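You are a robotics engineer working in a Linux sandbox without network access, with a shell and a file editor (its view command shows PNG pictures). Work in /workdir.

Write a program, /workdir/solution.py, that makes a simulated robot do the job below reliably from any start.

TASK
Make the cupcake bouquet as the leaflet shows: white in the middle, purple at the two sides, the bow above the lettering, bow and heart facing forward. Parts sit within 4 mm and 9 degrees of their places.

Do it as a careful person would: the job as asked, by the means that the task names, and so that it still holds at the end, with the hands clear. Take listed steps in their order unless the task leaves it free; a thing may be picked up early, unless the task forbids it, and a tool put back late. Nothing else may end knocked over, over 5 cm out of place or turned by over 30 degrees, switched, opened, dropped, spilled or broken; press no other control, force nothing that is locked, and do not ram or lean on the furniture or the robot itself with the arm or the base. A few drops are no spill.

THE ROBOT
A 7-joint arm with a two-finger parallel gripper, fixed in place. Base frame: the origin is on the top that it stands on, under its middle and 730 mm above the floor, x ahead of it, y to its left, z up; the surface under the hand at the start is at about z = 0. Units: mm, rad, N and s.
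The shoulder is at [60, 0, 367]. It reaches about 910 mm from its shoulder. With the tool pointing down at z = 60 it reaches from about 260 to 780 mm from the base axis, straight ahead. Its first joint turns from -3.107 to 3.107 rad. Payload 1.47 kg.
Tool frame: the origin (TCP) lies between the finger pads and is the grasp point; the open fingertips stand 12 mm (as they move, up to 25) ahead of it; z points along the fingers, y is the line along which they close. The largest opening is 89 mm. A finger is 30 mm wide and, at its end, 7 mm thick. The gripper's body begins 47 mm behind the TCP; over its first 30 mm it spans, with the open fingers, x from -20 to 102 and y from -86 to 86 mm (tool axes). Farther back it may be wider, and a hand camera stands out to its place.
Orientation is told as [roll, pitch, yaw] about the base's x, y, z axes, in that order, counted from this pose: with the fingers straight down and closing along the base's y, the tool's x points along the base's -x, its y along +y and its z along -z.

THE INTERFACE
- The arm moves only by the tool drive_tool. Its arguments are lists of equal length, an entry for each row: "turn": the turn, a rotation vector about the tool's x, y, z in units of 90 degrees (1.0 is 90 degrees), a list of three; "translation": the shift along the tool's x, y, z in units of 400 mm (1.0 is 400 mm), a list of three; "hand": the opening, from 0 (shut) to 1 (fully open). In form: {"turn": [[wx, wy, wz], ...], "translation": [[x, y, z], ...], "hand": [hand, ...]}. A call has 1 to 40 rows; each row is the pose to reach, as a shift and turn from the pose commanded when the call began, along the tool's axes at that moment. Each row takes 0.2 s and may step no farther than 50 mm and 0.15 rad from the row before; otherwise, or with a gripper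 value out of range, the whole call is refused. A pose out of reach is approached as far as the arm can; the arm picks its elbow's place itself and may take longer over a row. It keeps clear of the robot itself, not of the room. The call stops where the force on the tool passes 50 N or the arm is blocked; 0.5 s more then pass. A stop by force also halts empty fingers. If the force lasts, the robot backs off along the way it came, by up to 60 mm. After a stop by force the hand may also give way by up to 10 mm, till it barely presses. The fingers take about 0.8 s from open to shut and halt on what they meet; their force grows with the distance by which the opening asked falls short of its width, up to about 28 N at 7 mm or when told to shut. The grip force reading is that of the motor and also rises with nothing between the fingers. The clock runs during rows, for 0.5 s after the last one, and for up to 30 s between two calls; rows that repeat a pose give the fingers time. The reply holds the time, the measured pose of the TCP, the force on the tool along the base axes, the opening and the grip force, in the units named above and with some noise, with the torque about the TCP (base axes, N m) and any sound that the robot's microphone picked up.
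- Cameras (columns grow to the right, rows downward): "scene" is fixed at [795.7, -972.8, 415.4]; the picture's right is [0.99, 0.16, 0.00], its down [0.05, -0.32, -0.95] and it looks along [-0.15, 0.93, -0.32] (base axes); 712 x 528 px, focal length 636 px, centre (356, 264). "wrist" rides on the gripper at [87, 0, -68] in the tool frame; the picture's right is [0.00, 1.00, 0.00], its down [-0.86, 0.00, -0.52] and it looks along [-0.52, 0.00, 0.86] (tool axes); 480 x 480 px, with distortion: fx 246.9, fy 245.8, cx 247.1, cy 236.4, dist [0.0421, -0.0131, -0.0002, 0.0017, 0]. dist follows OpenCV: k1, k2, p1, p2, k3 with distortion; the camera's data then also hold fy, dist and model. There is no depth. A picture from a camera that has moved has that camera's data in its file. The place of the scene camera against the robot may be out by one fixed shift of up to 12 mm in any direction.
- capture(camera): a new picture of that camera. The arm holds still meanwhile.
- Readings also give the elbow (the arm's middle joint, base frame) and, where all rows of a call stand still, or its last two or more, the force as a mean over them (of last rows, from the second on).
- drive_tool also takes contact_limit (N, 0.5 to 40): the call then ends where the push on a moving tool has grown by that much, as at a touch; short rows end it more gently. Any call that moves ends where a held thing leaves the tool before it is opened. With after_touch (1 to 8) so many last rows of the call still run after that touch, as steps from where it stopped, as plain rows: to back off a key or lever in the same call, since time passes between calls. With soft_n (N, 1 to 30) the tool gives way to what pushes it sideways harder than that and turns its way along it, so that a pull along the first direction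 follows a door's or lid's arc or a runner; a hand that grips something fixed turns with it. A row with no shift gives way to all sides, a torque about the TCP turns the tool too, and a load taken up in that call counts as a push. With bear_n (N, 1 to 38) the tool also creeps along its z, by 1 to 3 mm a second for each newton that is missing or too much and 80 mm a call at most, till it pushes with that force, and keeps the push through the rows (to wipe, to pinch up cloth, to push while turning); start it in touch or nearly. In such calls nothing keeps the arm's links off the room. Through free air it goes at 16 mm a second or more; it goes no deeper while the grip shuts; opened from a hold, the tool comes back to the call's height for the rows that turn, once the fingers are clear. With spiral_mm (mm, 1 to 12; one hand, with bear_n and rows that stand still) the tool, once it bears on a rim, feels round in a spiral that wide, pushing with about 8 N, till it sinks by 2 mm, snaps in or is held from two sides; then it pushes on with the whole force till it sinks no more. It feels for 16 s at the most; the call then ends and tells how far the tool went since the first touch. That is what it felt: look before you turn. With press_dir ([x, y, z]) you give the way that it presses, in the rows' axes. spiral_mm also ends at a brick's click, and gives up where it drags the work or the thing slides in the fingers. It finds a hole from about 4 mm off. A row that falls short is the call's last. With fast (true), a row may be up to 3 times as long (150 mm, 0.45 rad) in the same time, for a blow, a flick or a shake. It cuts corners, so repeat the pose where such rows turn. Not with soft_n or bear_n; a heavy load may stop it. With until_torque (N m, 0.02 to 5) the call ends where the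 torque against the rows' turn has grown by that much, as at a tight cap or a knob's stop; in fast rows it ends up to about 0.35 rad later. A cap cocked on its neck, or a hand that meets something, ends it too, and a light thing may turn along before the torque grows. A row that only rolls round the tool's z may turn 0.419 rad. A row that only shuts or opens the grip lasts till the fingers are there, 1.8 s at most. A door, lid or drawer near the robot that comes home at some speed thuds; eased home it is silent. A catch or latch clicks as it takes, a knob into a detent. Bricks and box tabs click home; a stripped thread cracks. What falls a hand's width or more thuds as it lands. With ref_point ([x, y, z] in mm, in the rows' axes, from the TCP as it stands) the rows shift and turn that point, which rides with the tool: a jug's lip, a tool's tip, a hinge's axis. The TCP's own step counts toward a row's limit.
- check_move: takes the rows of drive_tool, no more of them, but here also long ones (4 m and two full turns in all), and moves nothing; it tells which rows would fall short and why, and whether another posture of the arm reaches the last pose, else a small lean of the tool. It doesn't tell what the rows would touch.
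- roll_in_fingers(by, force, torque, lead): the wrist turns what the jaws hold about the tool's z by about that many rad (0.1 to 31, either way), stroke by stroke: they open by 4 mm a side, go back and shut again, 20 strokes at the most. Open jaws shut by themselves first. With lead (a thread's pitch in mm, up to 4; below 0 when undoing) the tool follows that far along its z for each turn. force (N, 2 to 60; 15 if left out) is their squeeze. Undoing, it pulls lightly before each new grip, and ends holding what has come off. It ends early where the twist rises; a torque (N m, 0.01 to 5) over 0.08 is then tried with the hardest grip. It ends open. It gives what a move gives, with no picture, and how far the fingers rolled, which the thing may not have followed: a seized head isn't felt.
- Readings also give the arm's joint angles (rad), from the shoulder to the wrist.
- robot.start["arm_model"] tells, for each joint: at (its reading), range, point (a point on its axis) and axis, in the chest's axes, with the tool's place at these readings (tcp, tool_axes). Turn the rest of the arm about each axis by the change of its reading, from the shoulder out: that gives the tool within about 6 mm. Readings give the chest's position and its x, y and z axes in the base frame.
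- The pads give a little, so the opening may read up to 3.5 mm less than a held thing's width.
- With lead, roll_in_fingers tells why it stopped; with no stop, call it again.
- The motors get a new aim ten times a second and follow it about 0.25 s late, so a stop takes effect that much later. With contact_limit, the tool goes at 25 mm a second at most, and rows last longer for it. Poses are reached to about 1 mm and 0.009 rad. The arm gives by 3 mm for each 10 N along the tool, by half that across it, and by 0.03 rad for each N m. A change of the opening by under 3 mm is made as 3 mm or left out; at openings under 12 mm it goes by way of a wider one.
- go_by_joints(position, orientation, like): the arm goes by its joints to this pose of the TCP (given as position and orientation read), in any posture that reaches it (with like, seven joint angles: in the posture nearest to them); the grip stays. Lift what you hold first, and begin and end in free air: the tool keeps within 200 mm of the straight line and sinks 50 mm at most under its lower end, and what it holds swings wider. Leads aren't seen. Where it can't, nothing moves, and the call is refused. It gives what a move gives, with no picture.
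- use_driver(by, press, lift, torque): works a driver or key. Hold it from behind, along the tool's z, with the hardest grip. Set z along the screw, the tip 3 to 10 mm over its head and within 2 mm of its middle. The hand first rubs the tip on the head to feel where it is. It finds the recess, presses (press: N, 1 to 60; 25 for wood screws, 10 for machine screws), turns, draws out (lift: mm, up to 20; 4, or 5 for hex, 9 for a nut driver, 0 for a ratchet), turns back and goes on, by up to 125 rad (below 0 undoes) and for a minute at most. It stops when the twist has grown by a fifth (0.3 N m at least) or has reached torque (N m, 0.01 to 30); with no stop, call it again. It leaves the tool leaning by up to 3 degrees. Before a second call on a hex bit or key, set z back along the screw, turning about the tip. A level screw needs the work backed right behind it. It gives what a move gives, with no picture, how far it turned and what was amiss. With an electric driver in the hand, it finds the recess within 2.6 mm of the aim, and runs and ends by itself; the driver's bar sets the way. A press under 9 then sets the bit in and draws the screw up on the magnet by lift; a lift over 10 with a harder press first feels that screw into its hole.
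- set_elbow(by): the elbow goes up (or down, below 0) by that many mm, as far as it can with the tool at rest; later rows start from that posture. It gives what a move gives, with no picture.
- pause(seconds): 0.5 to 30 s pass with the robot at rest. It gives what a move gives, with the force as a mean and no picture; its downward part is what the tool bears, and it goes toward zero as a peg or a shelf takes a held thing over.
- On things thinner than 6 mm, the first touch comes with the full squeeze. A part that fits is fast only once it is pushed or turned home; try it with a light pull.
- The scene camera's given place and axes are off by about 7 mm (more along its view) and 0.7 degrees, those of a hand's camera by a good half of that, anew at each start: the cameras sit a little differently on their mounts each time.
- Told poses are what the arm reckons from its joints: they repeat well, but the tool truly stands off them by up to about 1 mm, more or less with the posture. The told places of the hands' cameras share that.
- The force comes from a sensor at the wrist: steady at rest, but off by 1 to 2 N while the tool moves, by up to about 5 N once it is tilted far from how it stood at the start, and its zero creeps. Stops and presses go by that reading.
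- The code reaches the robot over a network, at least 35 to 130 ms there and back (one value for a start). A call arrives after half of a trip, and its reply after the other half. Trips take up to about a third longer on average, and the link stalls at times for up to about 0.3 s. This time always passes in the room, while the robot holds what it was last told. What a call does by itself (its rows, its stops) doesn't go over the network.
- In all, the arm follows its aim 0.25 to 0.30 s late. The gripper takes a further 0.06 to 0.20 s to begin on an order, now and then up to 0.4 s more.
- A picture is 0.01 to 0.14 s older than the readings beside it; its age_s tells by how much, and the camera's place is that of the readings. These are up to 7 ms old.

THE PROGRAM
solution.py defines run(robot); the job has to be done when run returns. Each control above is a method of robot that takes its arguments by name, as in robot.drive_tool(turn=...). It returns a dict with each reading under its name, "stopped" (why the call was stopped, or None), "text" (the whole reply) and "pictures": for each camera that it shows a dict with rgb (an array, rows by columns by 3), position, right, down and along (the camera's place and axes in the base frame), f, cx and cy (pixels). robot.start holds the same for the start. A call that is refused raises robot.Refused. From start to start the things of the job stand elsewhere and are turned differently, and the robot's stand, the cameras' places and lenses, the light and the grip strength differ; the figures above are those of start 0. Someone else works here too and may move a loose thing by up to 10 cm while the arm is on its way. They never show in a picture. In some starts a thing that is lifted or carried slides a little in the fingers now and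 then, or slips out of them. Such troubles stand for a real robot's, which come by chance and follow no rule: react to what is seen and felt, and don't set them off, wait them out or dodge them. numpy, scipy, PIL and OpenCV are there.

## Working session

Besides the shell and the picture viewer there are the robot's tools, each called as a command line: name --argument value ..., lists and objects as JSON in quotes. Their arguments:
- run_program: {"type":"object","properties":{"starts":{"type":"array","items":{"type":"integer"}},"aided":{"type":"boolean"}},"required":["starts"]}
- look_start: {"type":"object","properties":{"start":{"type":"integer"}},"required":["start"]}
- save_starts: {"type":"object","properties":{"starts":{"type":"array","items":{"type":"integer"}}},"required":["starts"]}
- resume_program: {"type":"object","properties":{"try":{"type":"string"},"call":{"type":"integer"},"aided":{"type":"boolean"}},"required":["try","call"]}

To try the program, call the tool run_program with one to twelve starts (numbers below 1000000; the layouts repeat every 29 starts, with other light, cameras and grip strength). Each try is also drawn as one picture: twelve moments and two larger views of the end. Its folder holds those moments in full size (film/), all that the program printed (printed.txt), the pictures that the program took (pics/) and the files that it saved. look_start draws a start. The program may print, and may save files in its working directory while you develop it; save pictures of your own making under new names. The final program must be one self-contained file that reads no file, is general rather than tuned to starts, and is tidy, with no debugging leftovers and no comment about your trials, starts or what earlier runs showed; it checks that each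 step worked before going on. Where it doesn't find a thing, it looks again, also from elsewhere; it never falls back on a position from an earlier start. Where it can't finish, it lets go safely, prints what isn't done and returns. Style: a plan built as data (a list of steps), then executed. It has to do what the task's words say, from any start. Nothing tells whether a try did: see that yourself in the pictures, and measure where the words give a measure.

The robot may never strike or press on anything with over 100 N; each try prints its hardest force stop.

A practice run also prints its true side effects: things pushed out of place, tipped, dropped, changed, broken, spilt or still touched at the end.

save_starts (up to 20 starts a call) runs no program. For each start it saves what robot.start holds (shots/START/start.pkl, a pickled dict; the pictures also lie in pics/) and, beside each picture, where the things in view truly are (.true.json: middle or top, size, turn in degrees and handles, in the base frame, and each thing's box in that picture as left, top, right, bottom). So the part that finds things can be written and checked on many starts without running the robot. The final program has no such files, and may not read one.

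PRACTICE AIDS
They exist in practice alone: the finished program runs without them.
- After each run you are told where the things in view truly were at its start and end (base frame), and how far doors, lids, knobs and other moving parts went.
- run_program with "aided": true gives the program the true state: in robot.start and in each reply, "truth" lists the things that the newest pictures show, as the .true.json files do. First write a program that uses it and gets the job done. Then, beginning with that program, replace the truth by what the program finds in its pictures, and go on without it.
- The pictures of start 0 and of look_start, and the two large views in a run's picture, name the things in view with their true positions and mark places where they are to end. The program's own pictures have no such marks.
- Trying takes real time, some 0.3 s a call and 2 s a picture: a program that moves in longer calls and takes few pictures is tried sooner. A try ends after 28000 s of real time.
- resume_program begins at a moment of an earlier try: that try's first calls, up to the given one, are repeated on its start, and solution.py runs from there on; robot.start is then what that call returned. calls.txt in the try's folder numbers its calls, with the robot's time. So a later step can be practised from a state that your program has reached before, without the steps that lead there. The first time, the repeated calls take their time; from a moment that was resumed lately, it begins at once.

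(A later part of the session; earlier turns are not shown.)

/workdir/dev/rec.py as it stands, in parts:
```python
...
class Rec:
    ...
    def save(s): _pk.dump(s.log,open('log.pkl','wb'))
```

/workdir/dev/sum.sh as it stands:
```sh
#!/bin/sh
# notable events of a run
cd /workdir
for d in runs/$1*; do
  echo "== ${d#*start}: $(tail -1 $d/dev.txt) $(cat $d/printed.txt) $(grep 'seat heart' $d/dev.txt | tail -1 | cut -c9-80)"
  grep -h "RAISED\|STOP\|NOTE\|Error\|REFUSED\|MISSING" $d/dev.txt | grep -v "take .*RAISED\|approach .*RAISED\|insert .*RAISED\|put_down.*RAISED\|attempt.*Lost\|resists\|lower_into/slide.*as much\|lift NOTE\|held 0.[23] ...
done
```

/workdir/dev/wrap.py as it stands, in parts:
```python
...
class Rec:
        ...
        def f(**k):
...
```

```bash
cd /workdir && cat src/60_arm.py; cat dev/wrap.py
```

```text
# ---------------------------------------------------------------- moving the arm

RISES = 60, 130, 230  # heights over a pose from which the arm may come down to it
TOLLS = {25: 1, 6: 12}  # how dear a swing is that keeps so far off things
GENTLE_LEG = 100  # parts are carried in legs this short, on which the arm gathers little speed


class Trouble(Exception):
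    """Something went wrong in a way that another attempt may mend."""
    blame = 8  # the cost that it adds to the tool pose aimed at


class NoWay(Trouble):
    """The arm cannot get to a posture."""
    blame = 25


class Lost(Trouble):
    """A thing is not where it was thought to be."""

    def __init__(self, kind, place):
        super().__init__(f'the {kind.name} is not where it was')
        self.kind, self.place = kind, place


def neutral(azimuth):
    """A high pose near the column, from which the whole table can be reached."""
    outward = about(2, azimuth) @ X
    return pose(SHOULDER * X + 420 * outward + 440 * Z, axes_along(-Z, outward))


def bearing(place):
    return math.atan2(place[1], place[0] - SHOULDER[0])


def swing_path(a, b):
    """Postures evenly between two postures, and the places of the TCP in them."""
    path = np.linspace(a, b, 6 + int(np.abs(b - a).max() / 0.04))
    return path, forward(path)[0][:, :3, 3]


def swing_is_clear(a, b, hand, things, room):
    """Whether the arm can swing from one posture to another, with up to this much room the farther from both."""
    path, track = swing_path(a, b)
    gaps = clearance(*robot_balls(path, hand), things)
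    ends = [gaps[i] - 2 + 0.1 * np.maximum(norm(track - track[i], axis=1) - 60, 0) for i in (0, -1)]
    return bool((gaps >= np.minimum(np.minimum(*ends), room)).all())


def legs(a, b, longest):
    """The ends of the pieces of a swing that are each straight enough, and roll the arm little enough, for one call."""
    _, track = swing_path(a, b)
    line = np.linspace(track[0], track[-1], len(track))
    straight = norm(track - line, axis=1).max() < 160 and track[:, 2].min() > line[:, 2].min() - 35
    if straight and np.abs(b - a)[[2, 4]].max() < 0.75 and norm(np.diff(track, axis=0), axis=1).sum() < longest:
        return [b]
    return legs(a, (a + b) / 2, longest) + legs((a + b) / 2, b, longest)


def stopovers(posture, least_rise):
    """Postures by way of which the arm may leave or reach a posture; the last is the neutral one."""
    tool = forward(posture)[0]
    away = about(2, bearing(tool[:3, 3])) @ X * np.clip((500 - norm(tool[:2, 3])) / 400, -0.6, 0.6)
    raised = [pose(way * rise) @ tool for rise in RISES if rise >= least_rise for way in (Z, Z + away)]
    high = postures([neutral(bearing(tool[:3, 3]))])[0]
    return [q for q in (*postures(raised, near=posture), np.r_[high[:4], posture[4:]], high) if np.isfinite(q[0])]


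def route(start, goal, hand, things, least_rise):
    """The shortest clear way from one posture to another as a list of swings, or None."""
    leaving, reaching = stopovers(start, least_rise), stopovers(goal, least_rise)
    nodes = np.array([start, *leaving, (leaving[-1] + reaching[-1]) / 2, *reaching, goal])
    lengths = 0.5 + norm(nodes - nodes[:, None], axis=2) - 0.5 * np.eye(len(nodes))
    allowed = np.tile(np.r_[clearance(*robot_balls(nodes[:-1], hand), things) > 8, True], (len(nodes), 1))
    if least_rise and forward(start)[0][2, 3] < 350:
        allowed[0, len(leaving) + 1:] = False
    if least_rise and forward(goal)[0][2, 3] < 350:
        allowed[:-len(reaching) - 1, -1] = False
    queue, reached = [(0, 0, [0], 0)], set()
    while queue:
        _, cost, way, room = heapq.heappop(queue)
        last = way[-1]
        if last in reached or last and not swing_is_clear(*nodes[way[-2:]], hand, things, room):
            continue
        if last == len(nodes) - 1:
            return list(itertools.pairwise(nodes[way]))
        reached.add(last)
        for i, (room, toll) in itertools.product(np.flatnonzero(allowed[last]), TOLLS.items()):
            so_far = cost + toll * lengths[last, i]
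            heapq.heappush(queue, (so_far + lengths[i, -1], so_far, way + [i], room))
    return None


class Arm:
    def __init__(self, robot):
        self.robot = robot
        self.asked = FULL_OPENING
        self.note(robot.start)

    def note(self, reply, aim=None):
        """Takes in the readings. `aim` is the pose last commanded, from which the next rows count."""
        self.tool = pose(reply['position'], Rotation.from_euler('xyz', reply['orientation']).as_matrix() @ DOWN_AXES)
        self.joints = np.array(reply['joint angles'])
        self.opening, self.grip_force = reply['opening'], reply['grip_force']
        self.stopped = reply.get('stopped')
        self.aim = self.tool if aim is None or self.stopped or apart(aim, self.tool)[0] > 4 else aim

    def drive(self, rows, opening, **options):
        self.asked = opening
        reply = self.robot.drive_tool(turn=(rows[:, 3:] / (math.pi / 2)).tolist(),
                                      translation=(rows[:, :3] / 400).tolist(),
                                      hand=[float(opening) / FULL_OPENING] * len(rows), **options)
        self.note(reply, None if {'soft_n', 'bear_n'} & set(options) else self.aim @ twist(rows[-1]))

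    def grip(self, opening):
        self.drive(np.zeros((1, 6)), opening)

    def await_steady_grip(self):
        """Waits until the fingers, which may chatter on a soft part, have come to rest."""
        readings = []
        for _ in range(20):
            readings.append((self.opening, self.grip_force))
            if len(readings) > 2 and (np.ptp(readings[-3:], axis=0) < (0.6, 1.5)).all():
                return
            self.note(self.robot.pause(seconds=0.6), self.aim)

    def slide(self, goal, pace=20.0, **options):
        """Goes straight towards a pose, `pace` mm a row, and tells how far from it the tool ended."""
        step = untwist(inv(self.aim) @ goal)
        count = int(np.clip(math.ceil(max(norm(step[:3]) / pace, norm(step[3:]) / 0.08)), 1, 40))
        self.drive(step * np.arange(1, count + 1)[:, None] / count, self.asked, **options)
        distance, angle = apart(self.tool, goal)
        return max(distance, 60 * angle)

    def bear(self, direction, stroke=(0, 0, 0), **forces):
        """Presses in a direction, for three seconds on the spot or slowly along a stroke."""
        axes = self.tool[:3, :3]
        rows = np.linspace(0, np.r_[stroke @ axes, 0, 0, 0], 40 if any(stroke) else 15)
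        self.drive(rows, self.asked, press_dir=(direction @ axes).tolist(), **forces)

    def swing(self, posture):
        """Goes by the joints and tells whether it arrived.

        If that is refused, it feels its way straight there or, if the tool has to turn, goes in two halves.
        """
        goal = forward(posture)[0]
        orientation = Rotation.from_matrix(goal[:3, :3] @ DOWN_AXES).as_euler('xyz')
        try:
            self.note(self.robot.go_by_joints(position=goal[:3, 3].tolist(), orientation=orientation.tolist(),
                                              like=posture.tolist()), goal)
        except self.robot.Refused:
            distance, angle = apart(self.tool, goal)
            if angle > 15 * DEG:
                return self.swing((self.joints + posture) / 2) and self.swing(posture)
            if distance > 1.2 * RISES[-1] or angle > 3 * DEG:
                raise
            if self.slide(goal, pace=5, contact_limit=5) > 5 and not self.stopped:
                raise
        return apart(self.tool, goal)[0] < 5

    def travel(self, goal, hand, things, carrying):
        """Takes a clear way to a posture, and tells whether the arm arrived or was stopped on the way."""
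        for least_rise in (0, *RISES):
            way = route(self.joints, goal, hand, things, least_rise)
            if way:
                ends = [end for a, b in way for end in legs(a, b, GENTLE_LEG if carrying else np.inf)]
                with contextlib.suppress(self.robot.Refused):
                    return all(self.swing(end) and not (carrying and self.stopped) for end in ends)
        raise NoWay('the arm has no clear way')


# ======== dev wrapper
import pickle as _pk, time as _time, sys as _sys, traceback as _tb
_LOG=open('dev.txt','w',buffering=1)
np.set_printoptions(precision=2,suppress=True,linewidth=170)
class Rec:
    def __init__(s,r):
        s._r=r; s.Refused=r.Refused; s.start=r.start; s.log=[('start',{},s._strip(r.start))]; s.pics=1
    def _strip(s,d):
        return {k:({c:{a:b for a,b in p.items() if a!='rgb'} for c,p in v.items()} if k=='pictures' else v) for k,v in d.items()}
    def __getattr__(s,n):
        def f(**k):
            tag='/'.join(x.name for x in _tb.extract_stack()[:-1] if x.filename==_tb.extract_stack()[-1].filename and x.name not in('run','_run','g','picture','look','drive','<module>'))
            try: d=getattr(s._r,n)(**k)
            except s.Refused as e:
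                s.log.append((n,k,str(e))); print(len(s.log)-1,'REFUSED',tag,str(e)[:200],np.round(k.get('position',0)),np.round(k.get('like',0),2),file=_LOG); raise
            e=s._strip(d); e['tag']=tag
            J=_JOB[0] if _JOB else None
            if n=='capture' and J:
                s.pics+=1; T=J.table
                e['world']=dict(error=J.lens.error.copy() if J.lens else None,cast=J.lens.cast if J.lens else None,things=[(t.kind.name,t.pose.copy()) for t in [T.pot,T.rack,T.leaflet]+T.loose if t],done=[globals().get("_FULL",PLAN).index(x) for x in T.done],held=(J.held.kind.name,J.held.pose.copy()) if J.held else None)
            s.log.append((n,k,e))
            if d.get('stopped') or d.get('sound'): print(len(s.log)-1,'STOP',tag,d.get('stopped'),d.get('sound'),d.get('force'),file=_LOG)
            return d
        return f
_JOB=[]; _REC=[]
def _fmt(x):
    if isinstance(x,Thing): return f'<{x.kind.name} {x.middle.round(1)} t{angle_between(x.axis,Z)/DEG:.1f}>'
    if isinstance(x,Step): return f'{x.kind.name}@{x.socket}'
    if isinstance(x,Kind): return x.name
    if isinstance(x,(float,np.floating)): return f'{x:.2f}'
    if isinstance(x,(list,tuple)): return '['+' '.join(_fmt(y) for y in x[:8])+']'
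    if isinstance(x,np.ndarray): return str(x) if x.size<8 else 'T'+str(x[:3,3].round(1)) if x.shape==(4,4) else 'A'
    if isinstance(x,View): return 'V'
    return str(x)[:60]
def _trace(cls,name):
    f=getattr(cls,name,None)
    if f is None: return
    def g(s,*a,**k):
        t0=_time.process_time()
        try: r=f(s,*a,**k)
        except Exception as e:
            print(f'c{len(_REC[0].log)-1} p{_REC[0].pics-1}',name,_fmt(a),'RAISED',repr(e),file=_LOG); raise
        print(f'c{len(_REC[0].log)-1} p{_REC[0].pics-1}',name,_fmt(a),'->',_fmt(r),f'({_time.process_time()-t0:.1f}s)',file=_LOG)
        if name=='update': print('    ',_fmt([s.pot,s.rack,s.leaflet]),' '.join(_fmt(t) for t in s.loose),'MISSING' if s.missing(*a[1:]) else '',[k.name for k in s.missing(*a[1:])],file=_LOG)
        return r
    setattr(cls,name,g)
for _n in 'begin attempt approach sight take measure_held insert check_seat put_down find_missing inspect_pot locate_seat review gauge_pick'.split(): _trace(Job,_n)
_trace(Table,'update')
_i0=Job.__init__
def _i(s,r): _i0(s,r); _JOB.append(s)
Job.__init__=_i
_run=run
def run(robot):
    r=Rec(robot); _REC.append(r); t0=_time.time()
    try: _run(r)
    except Exception: _tb.print_exc(file=_LOG); raise
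    finally:
        _pk.dump(r.log,open('log.pkl','wb')); print('real',round(_time.time()-t0),'cpu',round(_time.process_time()),'calls',len(r.log),'pics',r.pics,file=_LOG)
```

run_program --starts '[189,192,196]'

```text
start 189: the program ran to its end; ended at 839 s after 613 calls; force stops 0; side effects: none; picture: runs/068_start189/film.png
truly, at the start (base frame, mm): bouquet pot middle [389.0, -32.0, 59.0], turned -131.0 degrees; green stem cup middle [617.0, 412.0, 27.0], turned -50.0 degrees; green stem cup middle [513.0, 279.0, 29.0], turned -126.0 degrees; green stem cup middle [573.0, 235.0, 29.0], turned -126.0 degrees; green stem cup middle [472.0, 223.0, 29.0], turned -126.0 degrees; green stem cup middle [430.0, 167.0, 29.0], turned -126.0 degrees; green stem cup middle [539.0, 116.0, 16.0], turned -122.0 degrees; green stem cup middle [686.0, 94.0, 19.0], turned -3.0 degrees; white rose cupcake middle [135.0, -175.0, 28.0], turned 147.0 degrees; purple rose cupcake middle [260.0, -325.0, 24.0], turned -133.0 degrees; pink rose cupcake middle [174.0, -117.0, 28.0], turned -119.0 degrees; pink rose cupcake middle [59.0, -292.0, 28.0], turned -72.0 degrees; purple rose cupcake middle [276.0, -155.0, 28.0], turned 164.0 degrees; pink rose cupcake middle [97.0, -234.0, 28.0], turned 22.0 degrees; pink rose cupcake middle [197.0, -216.0, 28.0], turned 69.0 degrees; pink bow pick middle [614.0, 292.0, 55.0], turned -126.0 degrees
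truly, at the end (base frame, mm): bouquet pot middle [389.0, -32.0, 59.0], turned -131.0 degrees; green stem cup middle [370.0, 29.0, 99.0], turned -179.0 degrees; green stem cup middle [435.0, 16.0, 99.0], turned -161.0 degrees; green stem cup middle [391.0, -34.0, 117.0], turned -138.0 degrees; green stem cup middle [456.0, -47.0, 99.0], turned -120.0 degrees; green stem cup middle [347.0, -84.0, 99.0], turned 141.0 degrees; green stem cup middle [326.0, -21.0, 99.0], turned -140.0 degrees; green stem cup middle [412.0, -97.0, 99.0], turned -27.0 degrees; white rose cupcake middle [392.0, -34.0, 145.0], turned -137.0 degrees; purple rose cupcake middle [443.0, 27.0, 124.0], turned -52.0 degrees; pink rose cupcake middle [313.0, -18.0, 124.0], turned -43.0 degrees; pink rose cupcake middle [469.0, -49.0, 124.0], turned 80.0 degrees; purple rose cupcake middle [338.0, -95.0, 124.0], turned 155.0 degrees; pink rose cupcake middle [365.0, 41.0, 124.0], turned 148.0 degrees; pink rose cupcake middle [417.0, -109.0, 124.0], turned 116.0 degrees; pink bow pick middle [318.0, 29.0, 112.0], turned -131.0 degrees

start 192: the program ran to its end; ended at 754 s after 551 calls; force stops 0; side effects: none; picture: runs/068_start192/film.png
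truly, at the start (base frame, mm): bouquet pot middle [351.0, -438.0, 59.0], turned -83.0 degrees; green stem cup middle [797.0, -230.0, 27.0], turned 172.0 degrees; green stem cup middle [722.0, -264.0, 23.0], turned 92.0 degrees; green stem cup middle [665.0, -309.0, 29.0], turned -177.0 degrees; green stem cup middle [591.0, -239.0, 29.0], turned -177.0 degrees; green stem cup middle [521.0, -243.0, 29.0], turned -177.0 degrees; green stem cup middle [501.0, -410.0, 19.0], turned -78.0 degrees; green stem cup middle [562.0, -313.0, 27.0], turned 172.0 degrees; white rose cupcake middle [116.0, -212.0, 28.0], turned 80.0 degrees; purple rose cupcake middle [23.0, -325.0, 26.0], turned 96.0 degrees; pink rose cupcake middle [185.0, -224.0, 28.0], turned 174.0 degrees; pink rose cupcake middle [-22.0, -189.0, 28.0], turned -139.0 degrees; purple rose cupcake middle [173.0, -297.0, 28.0], turned -92.0 degrees; pink rose cupcake middle [47.0, -201.0, 28.0], turned -45.0 degrees; pink rose cupcake middle [136.0, -411.0, 24.0], turned -147.0 degrees; pink bow pick middle [734.0, -305.0, 55.0], turned -177.0 degrees
truly, at the end (base frame, mm): bouquet pot middle [351.0, -438.0, 59.0], turned -83.0 degrees; green stem cup middle [302.0, -478.0, 99.0], turned -15.0 degrees; green stem cup middle [354.0, -438.0, 117.0], turned 0.0 degrees; green stem cup middle [415.0, -464.0, 99.0], turned 60.0 degrees; green stem cup middle [407.0, -398.0, 99.0], turned 118.0 degrees; green stem cup middle [346.0, -372.0, 99.0], turned -176.0 degrees; green stem cup middle [362.0, -504.0, 99.0], turned 3.0 degrees; green stem cup middle [293.0, -412.0, 99.0], turned 64.0 degrees; white rose cupcake middle [354.0, -439.0, 145.0], turned 100.0 degrees; purple rose cupcake middle [345.0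, -358.0, 124.0], turned 171.0 degrees; pink rose cupcake middle [428.0, -469.0, 124.0], turned -56.0 degrees; pink rose cupcake middle [280.0, -407.0, 124.0], turned -70.0 degrees; purple rose cupcake middle [363.0, -518.0, 124.0], turned 161.0 degrees; pink rose cupcake middle [291.0, -486.0, 124.0], turned 47.0 degrees; pink rose cupcake middle [418.0, -390.0, 124.0], turned -103.0 degrees; pink bow pick middle [258.0, -452.0, 112.0], turned -81.0 degrees

start 196: the program ran to its end; ended at 676 s after 523 calls; force stops 0; side effects: none; picture: runs/068_start196/film.png
truly, at the start (base frame, mm): bouquet pot middle [299.0, 33.0, 59.0], turned 49.0 degrees; green stem cup middle [530.0, 322.0, 19.0], turned 125.0 degrees; green stem cup middle [446.0, 275.0, 19.0], turned -161.0 degrees; green stem cup middle [598.0, 166.0, 29.0], turned -135.0 degrees; green stem cup middle [496.0, 169.0, 29.0], turned -135.0 degrees; green stem cup middle [446.0, 119.0, 29.0], turned -135.0 degrees; green stem cup middle [568.0, -128.0, 19.0], turned -24.0 degrees; green stem cup middle [548.0, 117.0, 29.0], turned -135.0 degrees; white rose cupcake middle [150.0, -155.0, 28.0], turned 137.0 degrees; purple rose cupcake middle [271.0, -399.0, 24.0], turned -48.0 degrees; pink rose cupcake middle [198.0, -104.0, 28.0], turned -129.0 degrees; purple rose cupcake middle [394.0, -193.0, 24.0], turned 149.0 degrees; pink rose cupcake middle [102.0, -206.0, 28.0], turned 12.0 degrees; pink rose cupcake middle [296.0, -297.0, 24.0], turned 53.0 degrees; pink bow pick middle [647.0, 216.0, 55.0], turned -135.0 degrees; red heart pick middle [700.0, 269.0, 76.0], turned -135.0 degrees
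truly, at the end (base frame, mm): bouquet pot middle [299.0, 33.0, 59.0], turned 49.0 degrees; green stem cup middle [253.0, -15.0, 99.0], turned 7.0 degrees; green stem cup middle [362.0, 23.0, 99.0], turned -124.0 degrees; green stem cup middle [297.0, 36.0, 117.0], turned -13.0 degrees; green stem cup middle [232.0, 48.0, 99.0], turned -37.0 degrees; green stem cup middle [275.0, 98.0, 99.0], turned 172.0 degrees; green stem cup middle [340.0, 85.0, 99.0], turned -1.0 degrees; green stem cup middle [319.0, -27.0, 99.0], turned -124.0 degrees; white rose cupcake middle [298.0, 37.0, 145.0], turned -176.0 degrees; purple rose cupcake middle [349.0, 96.0, 124.0], turned 46.0 degrees; pink rose cupcake middle [376.0, 20.0, 124.0], turned -55.0 degrees; pink rose cupcake middle [218.0, 50.0, 124.0], turned 103.0 degrees; purple rose cupcake middle [245.0, -25.0, 124.0], turned 125.0 degrees; pink rose cupcake middle [324.0, -40.0, 124.0], turned 164.0 degrees; pink rose cupcake middle [271.0, 111.0, 124.0], turned 153.0 degrees; pink bow pick middle [371.0, -28.0, 112.0], turned 49.0 degrees
```

```bash
cd /workdir && dev/sum.sh 068; cat > dev/calls.py <<'E'
import sys
L=[l.split() for l in open(f'/workdir/runs/{sys.argv[1]}/calls.txt') if l[0].isdigit()]
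a,b=int(sys.argv[2]),int(sys.argv[3]); p=0; out=[]
ab={'go_by_joints':'J','capture':'C','drive_tool':'D','pause':'P'}
t0=0
for l in L:
    n=int(l[0]); t=float(l[1]); nm=ab.get(l[3],l[3])
    if nm=='C': p+=1
    if a<=n<=b: out.append(f"{n}{nm}"+(f"[p{p}]" if nm=='C' else f"({t-t0:.1f})" if nm=='D' else '')+(' '.join(l[4:]) if l[4:] else ''))
    t0=t
print(' '.join(out))
E
head -3 runs/067_start189/calls.txt; ls runs/067_start189/pics | tail -4; python3 dev/calls.py 067_start189 500 650; echo; python3 dev/calls.py 067_start192 490 680; echo; python3 dev/calls.py 067_start196 450 700
```

```text
== 189: real 1371 cpu 149 calls 614 pics 164  heart back 3 score 0.67 tilt 1.4 1.4 [-0.02 -2.9  -0.09] 
MISSING ['purple cupcake']
   held 0.86 48.8 13.9 [ 3.9  -0.19 -3.78] [-0.06 -0.33  0.06] NOTE
== 192: real 1407 cpu 264 calls 552 pics 144  heart back 3 score 0.63 tilt 0.2 0.5 [ 0.49 -0.04 -0.09] 
   held 0.70 44.5 1.3 [ 2.83 -0.22 -0.31] [  0.12 -11.41  -0.01] NOTE
   held 0.63 44.0 1.7 [-3.4  -0.36  3.1 ] [ 0.03 -5.18  0.04] NOTE
c369 p97 attempt [pink cupcake@front left] RAISED Trouble('the hand did not get to the pink cupcake')
== 196: real 1075 cpu 84 calls 524 pics 136  heart back 3 score 0.63 tilt 0.2 0.4 [-0.24 -0.2   0.16] 
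1 1.0 s drive_tool
2 4.6 s go_by_joints
3 7.0 s go_by_joints
691_wrist.json
691_wrist.png
695_wrist.json
695_wrist.png
500J 501J 502J 503J 504J 505J 506J 507C[p136] 508D(2.9) 509C[p137] 510D(1.7) 511D(2.6) 512C[p138] 513D(1.8) 514D(1.8) 515C[p139] 516D(1.4) 517J 518C[p140] 519D(1.1) 520D(2.4) 521C[p141] 522D(1.2) 523D(0.9) 524P 525P 526D(1.6) 527C[p142] 528J 529J 530J 531J 532J 533J 534J 535J 536J 537J 538J 539J 540C[p143] 541D(2.3) 542C[p144] 543D(1.3) 544D(3.6) 545C[p145] 546D(1.3) 547D(0.8) 548D(1.4) 549D(1.9) 550C[p146] 551D(1.2) 552J 553C[p147] 554D(1.2) 555D(2.4) 556C[p148] 557D(1.1) 558D(1.0) 559P 560P 561D(1.7) 562C[p149] 563J 564J 565J 566J 567J 568J 569J 570C[p150] 571D(2.2) 572C[p151] 573D(1.4) 574D(1.1) 575C[p152] 576D(3.6) 577D(1.2) 578C[p153] 579D(0.8) 580D(1.0) 581C[p154] 582D(1.3) 583D(3.6) 584C[p155] 585D(1.4) 586D(0.8) 587D(1.6) 588D(1.8) 589C[p156] 590J 591C[p157] 592J 593C[p158] 594J 595C[p159] 596J 597D(1.6) 598J 599C[p160] 600J 601C[p161] 602J 603C[p162] 604J 605J 606C[p163] 607J 608C[p164] 609J 610J 611C[p165] 612J 613J 614J 615C[p166] 616J 617C[p167] 618J 619J 620C[p168] 621J 622J 623C[p169] 624J 625C[p170] 626J 627J 628C[p171] 629J 630J 631C[p172] 632J 633C[p173] 634J 635J 636J 637C[p174] 638J 639J 640J 641C[p175] 642J 643C[p176] 644J 645J 646J 647C[p177] 648J

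490C[p127] 491D(1.3) 492J 493J 494C[p128] 495D(1.3) 496D(2.4) 497C[p129] 498D(1.4) 499D(1.2) 500P 501P 502D(1.7) 503C[p130] 504J 505J 506J 507J 508J 509J 510J 511J 512J 513J 514J 515J 516C[p131] 517D(2.3) 518C[p132] 519D(1.3) 520D(1.4) 521C[p133] 522D(3.6) 523D(1.3) 524C[p134] 525D(0.8) 526D(0.8) 527C[p135] 528D(1.1) 529D(1.6) 530C[p136] 531D(3.6) 532D(1.3) 533C[p137] 534D(0.8) 535D(1.0) 536C[p138] 537D(1.3) 538D(3.6) 539C[p139] 540D(2.0) 541D(0.8) 542D(1.0) 543D(1.8) 544C[p140] 545J 546C[p141] 547J 548C[p142] 549J 550C[p143] 551J 552D(1.6) 553J 554C[p144] 555J 556C[p145] 557J 558C[p146] 559J 560J 561C[p147] 562J 563C[p148] 564J 565C[p149] 566J 567C[p150] 568J 569C[p151] 570J 571C[p152] 572J 573C[p153] 574J 575C[p154] 576J 577C[p155] 578J 579C[p156] 580J 581C[p157] 582J 583C[p158] 584J 585J 586C[p159] 587J 588C[p160] 589J 590C[p161] 591J 592C[p162] 593J 594C[p163] 595J 596C[p164] 597J 598C[p165] 599J 600C[p166] 601J 602C[p167] 603J 604C[p168] 605J 606C[p169] 607J 608C[p170] 609J 610J 611C[p171] 612J 613J 614C[p172] 615J 616J 617J 618J 619C[p173] 620J 621J 622J 623J 624C[p174] 625J 626J 627C[p175] 628J 629J 630J 631C[p176] 632J 633J 634J 635J 636C[p177] 637J 638J 639C[p178] 640J 641J 642J 643C[p179] 644J 645J 646J 647C[p180] 648J 649J 650C[p181] 651J 652J 653J 654J 655C[p182] 656J 657J 658J 659J 660C[p183] 661J 662J 663C[p184] 664J 665J 666J 667J 668C[p185] 669J 670J 671J 672J 673J 674J

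450J 451C[p123] 452D(1.1) 453D(2.4) 454C[p124] 455D(1.4) 456D(1.1) 457P 458P 459D(1.6) 460C[p125] 461J 462J 463J 464J 465J 466J 467J 468J 469C[p126] 470J 471J 472J 473J 474D(1.8) 475J 476C[p127] 477J 478C[p128] 479J 480C[p129] 481J 482C[p130] 483J 484C[p131] 485J 486C[p132] 487D(1.7) 488J 489C[p133] 490D(1.2) 491D(2.4) 492C[p134] 493D(1.5) 494P 495P 496D(0.9) 497D(1.4) 498C[p135] 499J 500D(1.8) 501J 502C[p136] 503J 504C[p137] 505J 506C[p138] 507J 508C[p139] 509J 510C[p140] 511J 512C[p141] 513D(1.9) 514J 515J 516C[p142] 517D(1.2) 518D(2.3) 519C[p143] 520D(1.4) 521P 522P 523D(1.7) 524C[p144] 525J 526J 527J 528J 529J 530J 531J 532J 533J 534J 535J 536J 537J 538J 539J 540J 541C[p145] 542D(7.8) 543D(1.2) 544D(1.9) 545J 546C[p146] 547J 548C[p147] 549J 550C[p148] 551D(1.7) 552J 553C[p149] 554D(1.2) 555D(2.5) 556C[p150] 557D(1.4) 558D(1.2) 559P 560P 561D(1.6) 562C[p151] 563J 564J 565J 566J 567J 568J 569J 570J 571J 572J 573J 574J 575J 576J 577J 578J 579J 580J 581J 582D(4.0) 583J 584J 585C[p152] 586D(2.3) 587C[p153] 588D(1.3) 589D(1.5) 590C[p154] 591D(3.6) 592D(1.0) 593C[p155] 594D(0.8) 595D(1.0) 596C[p156] 597D(1.1) 598D(1.5) 599C[p157] 600D(3.6) 601D(1.2) 602C[p158] 603D(0.8) 604D(1.0) 605C[p159] 606D(1.3) 607D(1.4) 608C[p160] 609D(3.6) 610D(1.1) 611C[p161] 612D(0.8) 613D(1.2) 614C[p162] 615D(1.1) 616D(3.6) 617C[p163] 618D(3.8) 619D(0.8) 620D(1.2) 621D(1.2) 622C[p164] 623D(1.3) 624D(1.5) 625C[p165] 626D(3.6) 627D(1.1) 628C[p166] 629D(0.8) 630D(1.0) 631C[p167] 632D(1.1) 633D(3.6) 634C[p168] 635D(3.5) 636D(0.8) 637D(1.2) 638D(1.0) 639C[p169] 640D(1.3) 641D(3.6) 642C[p170] 643D(3.7) 644D(0.8) 645D(1.2) 646D(1.4) 647D(4.0) 648D(1.9) 649J 650J 651J 652J 653J 654J 655J 656J 657C[p171] 658J 659J 660J 661J 662J 663J 664J 665J 666J 667J 668J 669J 670J 671J 672J 673J 674J 675J 676J 677J 678J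 679J 680J 681J 682J 683J 684J 685J 686J 687J 688C[p172] 689D(7.7) 690D(1.0) 691D(1.8) 692J
```

```bash
cd /workdir && ls runs/067_start189/pics | sed -n '1,12p' | tr '\n' ' '; ls runs/067_start189/pics/*.png | wc -l; ls runs/067_start189/pics/*wrist.png | tail -45 | xargs -n1 basename | tr '\n' ' '; ls dev; cat src/55_plan.py | head -80
```

```text
000_scene.json 000_scene.png 000_wrist.json 000_wrist.png 005_wrist.json 005_wrist.png 007_wrist.json 007_wrist.png 009_wrist.json 009_wrist.png 012_wrist.json 012_wrist.png 179
530_wrist.png 533_wrist.png 541_wrist.png 549_wrist.png 552_wrist.png 555_wrist.png 558_wrist.png 561_wrist.png 564_wrist.png 570_wrist.png 583_wrist.png 586_wrist.png 589_wrist.png 594_wrist.png 597_wrist.png 600_wrist.png 606_wrist.png 614_wrist.png 616_wrist.png 619_wrist.png 623_wrist.png 626_wrist.png 629_wrist.png 634_wrist.png 636_wrist.png 638_wrist.png 640_wrist.png 644_wrist.png 646_wrist.png 649_wrist.png 652_wrist.png 654_wrist.png 657_wrist.png 661_wrist.png 664_wrist.png 667_wrist.png 670_wrist.png 672_wrist.png 675_wrist.png 678_wrist.png 680_wrist.png 685_wrist.png 689_wrist.png 691_wrist.png 695_wrist.png b1.py
b2.py
b3.py
b4.py
b5.py
b6.py
base0.py
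brief.sh
build.sh
c1.py
c2.py
c3.py
c4.py
calls.py
cam0.py
d1.py
e1.py
e2.py
e3.py
e4.py
e5.py
ed.py
env.py
f1.py
f2.py
f3.py
g1.py
g2.py
g3.py
h1.py
h2.py
h3.py
h4.py
h5.py
h6.py
h7.py
h8.py
k.py
k1.py
k2.py
k3.py
k4.py
k5.py
k6.py
k7.py
k8.py
kin0.py
load.py
log.sh
m1.py
m2.py
m3.py
mkr.py
mkx.py
mky.py
mkz.sh
p1.py
p2.py
r1.py
r2.py
r3.py
r4.py
r5.py
rec.py
rs.sh
s1.py
s2.py
s3.py
s4.py
sheet.py
show.sh
snip_drag.py
snip_drag2.py
sum.sh
t1.py
t2.py
tr.py
w1.py
w2.py
w3.py
w4.py
w5.py
w6.py
w7.py
w8.py
world0.py
wrap.py
x1.py
x2.py
x3.py
x4.py
x5.py
x6.py
x7.py
x8.py
x_squeeze.py
y1.py
y2.py
y3.py
y4.py
y5.py
y6.py


# ---------------------------------------------------------------- the plan, in the leaflet's order

Step = namedtuple('Step', 'stage kind socket')

PLAN = [Step(1, CUP, name) for name in ROUND_SOCKETS] + [
    Step(2, PURPLE, 'left'),
    Step(2, PURPLE, 'right'),
    Step(2, PINK, 'back left'),
    Step(2, PINK, 'back right'),
    Step(2, PINK, 'front left'),
    Step(2, PINK, 'front right'),
    Step(2, WHITE, 'middle'),
    Step(3, HEART, 'back'),
    Step(4, BOW, 'front')]

FOOT_HEIGHT = {CUP: -20, HEART: -22, BOW: -22, WHITE: 3, PINK: 3, PURPLE: 3}  # over the socket's mouth
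SEAT_DEPTH = {CUP: 20, HEART: 22, BOW: 22, WHITE: 13, PINK: 13, PURPLE: 13}  # how far a part goes in
NUDGES = [(0, 0), (3.3, 0), (-3.3, 0), (6.6, 0), (-6.6, 0), (0, 2), (0, -2)]  # along the pads, across them
SAG = {BOW: turn(0, 1.7 * DEG), **{kind: pose((0, -2.2, 0.5), about(0, 1.5 * DEG)) for kind in CUPCAKES}}


def seat(step):
    """Where a step's part belongs, in the pot's frame."""
    return SOCKETS[step.socket] @ pose(FOOT_HEIGHT[step.kind] * Z)


def at_rest(step):
    """Where it comes to rest: in a leaning seat with some play, a part settles against the lower wall."""
    return seat(step) @ SAG[step.kind] if step.kind in SAG and step.socket != 'middle' else seat(step)


def in_place(thing, wanted):
    """Whether a part sits within 4 mm and 9 degrees. A pick's head sways by 3 mm more, as its stick has play."""
    sway, turned = (3, apart(thing.pose, wanted.pose)[1]) if thing.kind in PICKS else (0, 0)
    return (norm(thing.middle - wanted.middle) < 4 + sway and angle_between(thing.axis, wanted.axis) < 9 * DEG
            and min(turned, math.pi - turned) < 9 * DEG)


# ---------------------------------------------------------------- what stands on the table

class Table:
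    def __init__(self):
        self.pot = self.rack = self.leaflet = None
        self.pot_gone = True  # if it has been seen, its last place is kept clear of all the same
        self.loose = []
        self.done = []
        self.ground = []  # places where parts have stood, and so where there is table

    def seated(self, step):
        return Thing(as_seated(step.kind), self.pot.pose @ at_rest(step))

    def around_pot(self):
        return [thing for thing in [STAND, self.rack, self.leaflet] + self.loose if thing]

    def things(self, but=None):
        """Everything known, but for one thing or one step's part."""
        seated = [self.seated(step) for step in self.done if step != but and self.pot]
        return [thing for thing in self.around_pot() + [self.pot] + seated if thing and thing is not but]

    def bouquet(self):
        """The pot and all that has been put on it, as one shape."""
        parts = [part.moved(at_rest(step)) for step in self.done for part in as_seated(step.kind).parts]
        return Kind('bouquet', POT.parts + parts, POT.middle[2])

    def missing(self, held=None):
        wanted = Counter(step.kind for step in PLAN if step not in self.done)
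        wanted.update({POT: self.pot_gone, RACK: not self.rack, LEAFLET: not self.leaflet})
        return wanted - Counter([thing.kind for thing in self.loose] + [held])

    @staticmethod
    def gone(thing, views, others):
        """Whether the views plainly show that a thing is no longer where it was."""
        near = [view for view in views if view.shows(thing.middle) and norm(view.eye - thing.middle) < 650]
        colour, area = coverage(thing, near, others)
        return area > 300 and colour < 0.45

    def update(self, views, held=None):
        """Takes in what a set of views from above shows, and seeks what is missing."""
```

```bash
cd /workdir && sed -n '1,140p' src/30_shapes.py
```

```text
# ---------------------------------------------------------------- shapes, made of convex parts

DIRECTIONS = np.array([Z, -Z] + [about(2, a) @ about(1, b) @ Z for a in around(24) for b in around(24)[1:12]])
FAR = 45.0  # clearances above this are not told apart


class Part:
    """A convex piece of a thing. The outlines of traced parts are sought in the pictures.

    A part of the colour 'hollow' is the dark mouth of an opening and is seen from one side only.
    """

    def __init__(self, points, colour=None, traced=True, facing=None, layer=0):
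        self.points, self.colour, self.facing, self.layer = points, colour, facing, layer
        self.traced = traced and colour is not None
        self.centre = (points.min(0) + points.max(0)) / 2
        self.radius = norm(points - self.centre, axis=1).max()
        self.support = (points @ DIRECTIONS.T).max(0)

    def moved(self, t):
        facing = None if self.facing is None else t[:3, :3] @ self.facing
        return Part(apply(t, self.points), self.colour, self.traced, facing, self.layer)


def lathe(*profile, sides=32):
    return np.array([(r * math.cos(a), r * math.sin(a), z) for r, z in profile for a in around(sides)])


def block(xs, ys, zs):
    return np.array(list(itertools.product(xs, ys, zs)), float)


def slab(outline, thickness, side=1, bevel=0):
    outline = np.array(outline, float)
    face = outline - unit(outline - outline.mean(0)) * bevel
    return np.array([(side * x, y * s, z) for ring, y in ((outline, thickness / 2 - bevel), (face, thickness / 2))
                     for x, z in ring for s in (1, -1)])


class Kind:
    """A sort of thing. Its frame has the origin at its foot and z along its axis."""

    def __init__(self, name, parts, middle):
        self.name, self.parts, self.middle = name, parts, np.array([0, 0, middle], float)
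        self.radius = max(norm(p.points - self.middle, axis=1).max() for p in parts)


class Thing:
    def __init__(self, kind, at):
        self.kind, self.pose = kind, at

    @property
    def middle(self):
        return apply(self.pose, self.kind.middle)

    @property
    def axis(self):
        return self.pose[:3, 2]

    @property
    def tilt(self):
        return angle_between(self.axis, Z)


def socket(azimuth, radius, height, tilt):
    """The frame of a socket's mouth on the pot, whose lettering faces -y."""
    return turn(2, (azimuth + 90) * DEG) @ pose((0, -radius, height), about(0, tilt * DEG))


ROUND_SOCKETS = {'right': socket(0, 66.2, 99.9, 24), 'back right': socket(60, 66.2, 99.9, 24),
                 'back left': socket(120, 66.2, 99.9, 24), 'left': socket(180, 66.2, 99.9, 24),
                 'front left': socket(240, 66.2, 99.9, 24), 'front right': socket(300, 66.2, 99.9, 24),
                 'middle': socket(0, 0, 117.5, 0)}
SQUARE_SOCKETS = {'back': socket(90, 66.8, 96.9, 0), 'front': socket(270, 81.4, 92.3, 35)}
SOCKETS = {**ROUND_SOCKETS, **SQUARE_SOCKETS}


def pot_parts():
    parts = [Part(lathe((66, 0), (81, 62), (81, 69))),
             Part(lathe((74.7, 69.0), (56, 80), (38, 87), (19, 91.5), sides=64), 'olive', layer=-20)]
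    for name, mouth in SOCKETS.items():
        if name in ROUND_SOCKETS:
            tube, hole = lathe((8.5, -24), (8.5, 0)), lathe((4.6, -2.7))
        else:
            tube, hole = block((-6.5, 6.5), (-6.5, 6.5), (-25, 0)), block((-3.25, 3.25), (-3.25, 3.25), [-2.2])
        parts += [Part(apply(mouth, tube), 'green', traced=False),
                  Part(apply(mouth, hole), 'hollow', facing=mouth[:3, 2])]
    return parts


def cupcake(colour):
    return Kind(colour + ' cupcake', [Part(lathe((17.5, 0), (24.4, 27), (23.4, 30)), 'golden'),
                                      Part(lathe((23.2, 32.4), (23.6, 34.2), (21.6, 40), (12, 46)), colour)], 28)


@functools.cache
def as_seated(kind):
    """What shows of a part in its place: a cupcake's foot is hidden, and its foil case mirrors the cup."""
    if kind not in CUPCAKES:
        return kind
    case, cake = lathe((20.3, 11), (23.9, 25)), lathe((23.9, 25), (24.4, 27), (23.4, 30))
    return Kind(kind.name, [Part(case), Part(cake, 'golden'), kind.parts[1]], 28)


def shaft(length):
    return Part(block((-STICK / 2, STICK / 2), (-STICK / 2, STICK / 2), (0, length)), 'white')


STICK = 5.6
HEART_LOBE = [(0, 92.6), (22.3, 115), (24.7, 122.6), (22.2, 129.6), (17.5, 133.1),
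              (12.2, 134.6), (6.5, 132.4), (0, 127)]
BOW_WING = [(2.8, 74.5), (21.8, 65.6), (27, 70), (27.1, 88), (22.7, 90.8), (3.3, 82.4)]
BOW_KNOT = [(x, z) for x in (-5.2, 5.2) for z in (71.6, 83.4)]
BOW_TAIL = [(1.7, 73), (6.3, 54.5), (16.4, 55.1), (5.7, 73.4)]
SHEET = pose((0, -96, 0), about(0, 59 * DEG))
POSTS = [(x, y) for x in (-70, 0, 70, 140) for y in (-37, 37)] + [(-145, 37)]

POT = Kind('pot', pot_parts(), 80)
CUP = Kind('stem cup', [Part(lathe((4, 0), (4, 20)), 'green'), Part(lathe((24.8, 20.2), (25.1, 36.2)), 'green'),
                        Part(lathe((22.6, 36.2)), 'hollow', facing=Z)], 28.5)
CUPCAKES = WHITE, PINK, PURPLE = cupcake('white'), cupcake('pink'), cupcake('purple')
HEART = Kind('heart', [shaft(94)] + [Part(slab(HEART_LOBE, 12, side), 'red') for side in (1, -1)], 120)
BOW = Kind('bow', [shaft(72), Part(slab(BOW_KNOT, 13.4, bevel=2.2), 'pink')]
           + [Part(points, 'pink') for side in (1, -1)
              for points in (slab(BOW_WING, 11.4, side, 2.2), slab(BOW_TAIL, 2.8, side))], 78)
PICKS = HEART, BOW
BULK = {CUP: [(6, 7), (28, 27)], HEART: [(5, 6), (30, 8), (55, 8), (80, 10), (115, 29)],  # balls: height, radius
        BOW: [(5, 6), (30, 8), (77, 31)], **{kind: [(14, 23), (28, 26)] for kind in CUPCAKES}}
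RACK = Kind('rack', [Part(block((-170, 170), (-70, 70), (0, 8)), 'wood', layer=-200)]
            + [Part(lathe((10, 8), (10, 30), sides=12) + (x, y, 0), 'wood', traced=False) for x, y in POSTS], 8)
LEAFLET = Kind('leaflet', [Part(np.r_[apply(SHEET, block((-218, 218), (-4, 310), (0, 6))),
                                      block((-218, 218), [102], [0])], layer=-40)], 130)
FINGERS = Kind('fingers', [part for s in (1, -1) for part in (
    Part(block((-14.8, 14.8), (s * 44.4, s * 52), (-12, 12.1)), 'black'),
    Part(block((-20, 20), (s * 41, s * 65), (-28, -8)), layer=100))], 0)
STAND = Thing(Kind('stand', [Part(points) for points in (
    block((-130, 141), (-126, 216), (85, 119)), lathe((112, 0), (112, 85)),
    lathe((64, 119), (52, 300)) + (60, 0, 0), lathe((80, 300), (80, 430)) + (60, 0, 0),
```

```bash
cd /workdir && cat > dev/mont.py <<'E'
import sys,glob
from PIL import Image,ImageDraw
run=sys.argv[1]; idx=[int(x) for x in sys.argv[2].split(',')]; crop=eval(sys.argv[3]) if len(sys.argv)>3 else (0,0,480,480); W=int(sys.argv[4]) if len(sys.argv)>4 else 400
F=sorted(glob.glob(f'/workdir/runs/{run}/pics/*_wrist.png'),key=lambda f:int(f.split('/')[-1].split('_')[0]))
H=W*(crop[3]-crop[1])//(crop[2]-crop[0]); n=min(4,len(idx)); M=Image.new('RGB',(n*W,H*((len(idx)+n-1)//n)))
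for k,i in enumerate(idx):
    im=Image.open(F[i]).convert('RGB').crop(crop).resize((W,H),Image.LANCZOS); ImageDraw.Draw(im).text((4,4),f'p{i} '+F[i].split('/')[-1],fill='yellow'); M.paste(im,(k%n*W,k//n*H))
M.save('/tmp/m.png')
E
python3 dev/mont.py 067_start189 148,149,150,151,152,154,155,156 "(110,110,370,370)" 390
```

```text
(no output)
```

View /tmp/m.png

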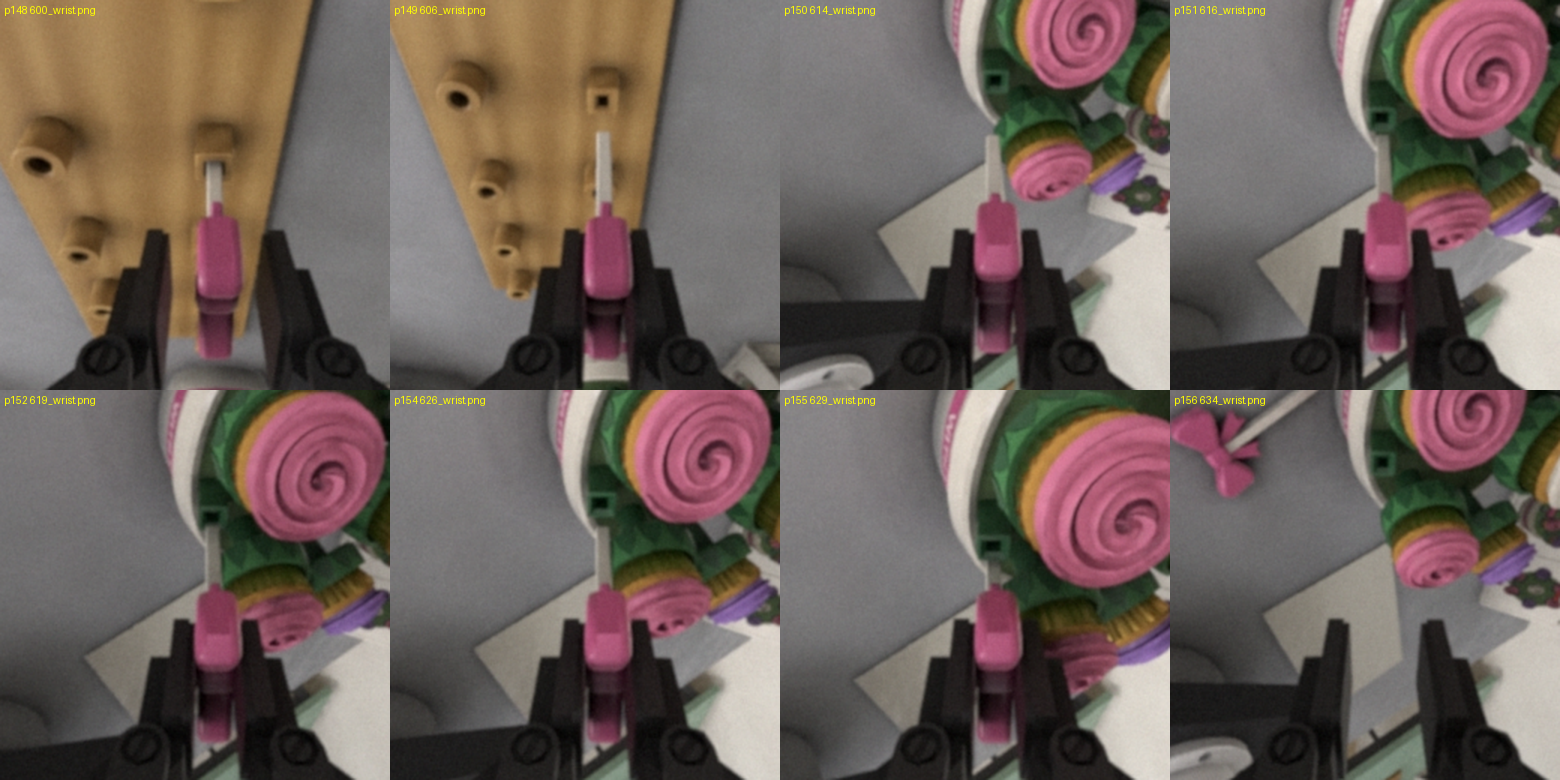

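```bash
cd /workdir && python3 dev/mont.py 067_start192 130,131,132,134,136,137,139,140 "(110,110,370,370)" 390; cp /tmp/m.png /tmp/m1.png; python3 dev/mont.py 067_start196 150,151,152,153,155,160,163,168,170,171,172,145 "(90,90,390,390)" 390
```

```text
(no output)
```

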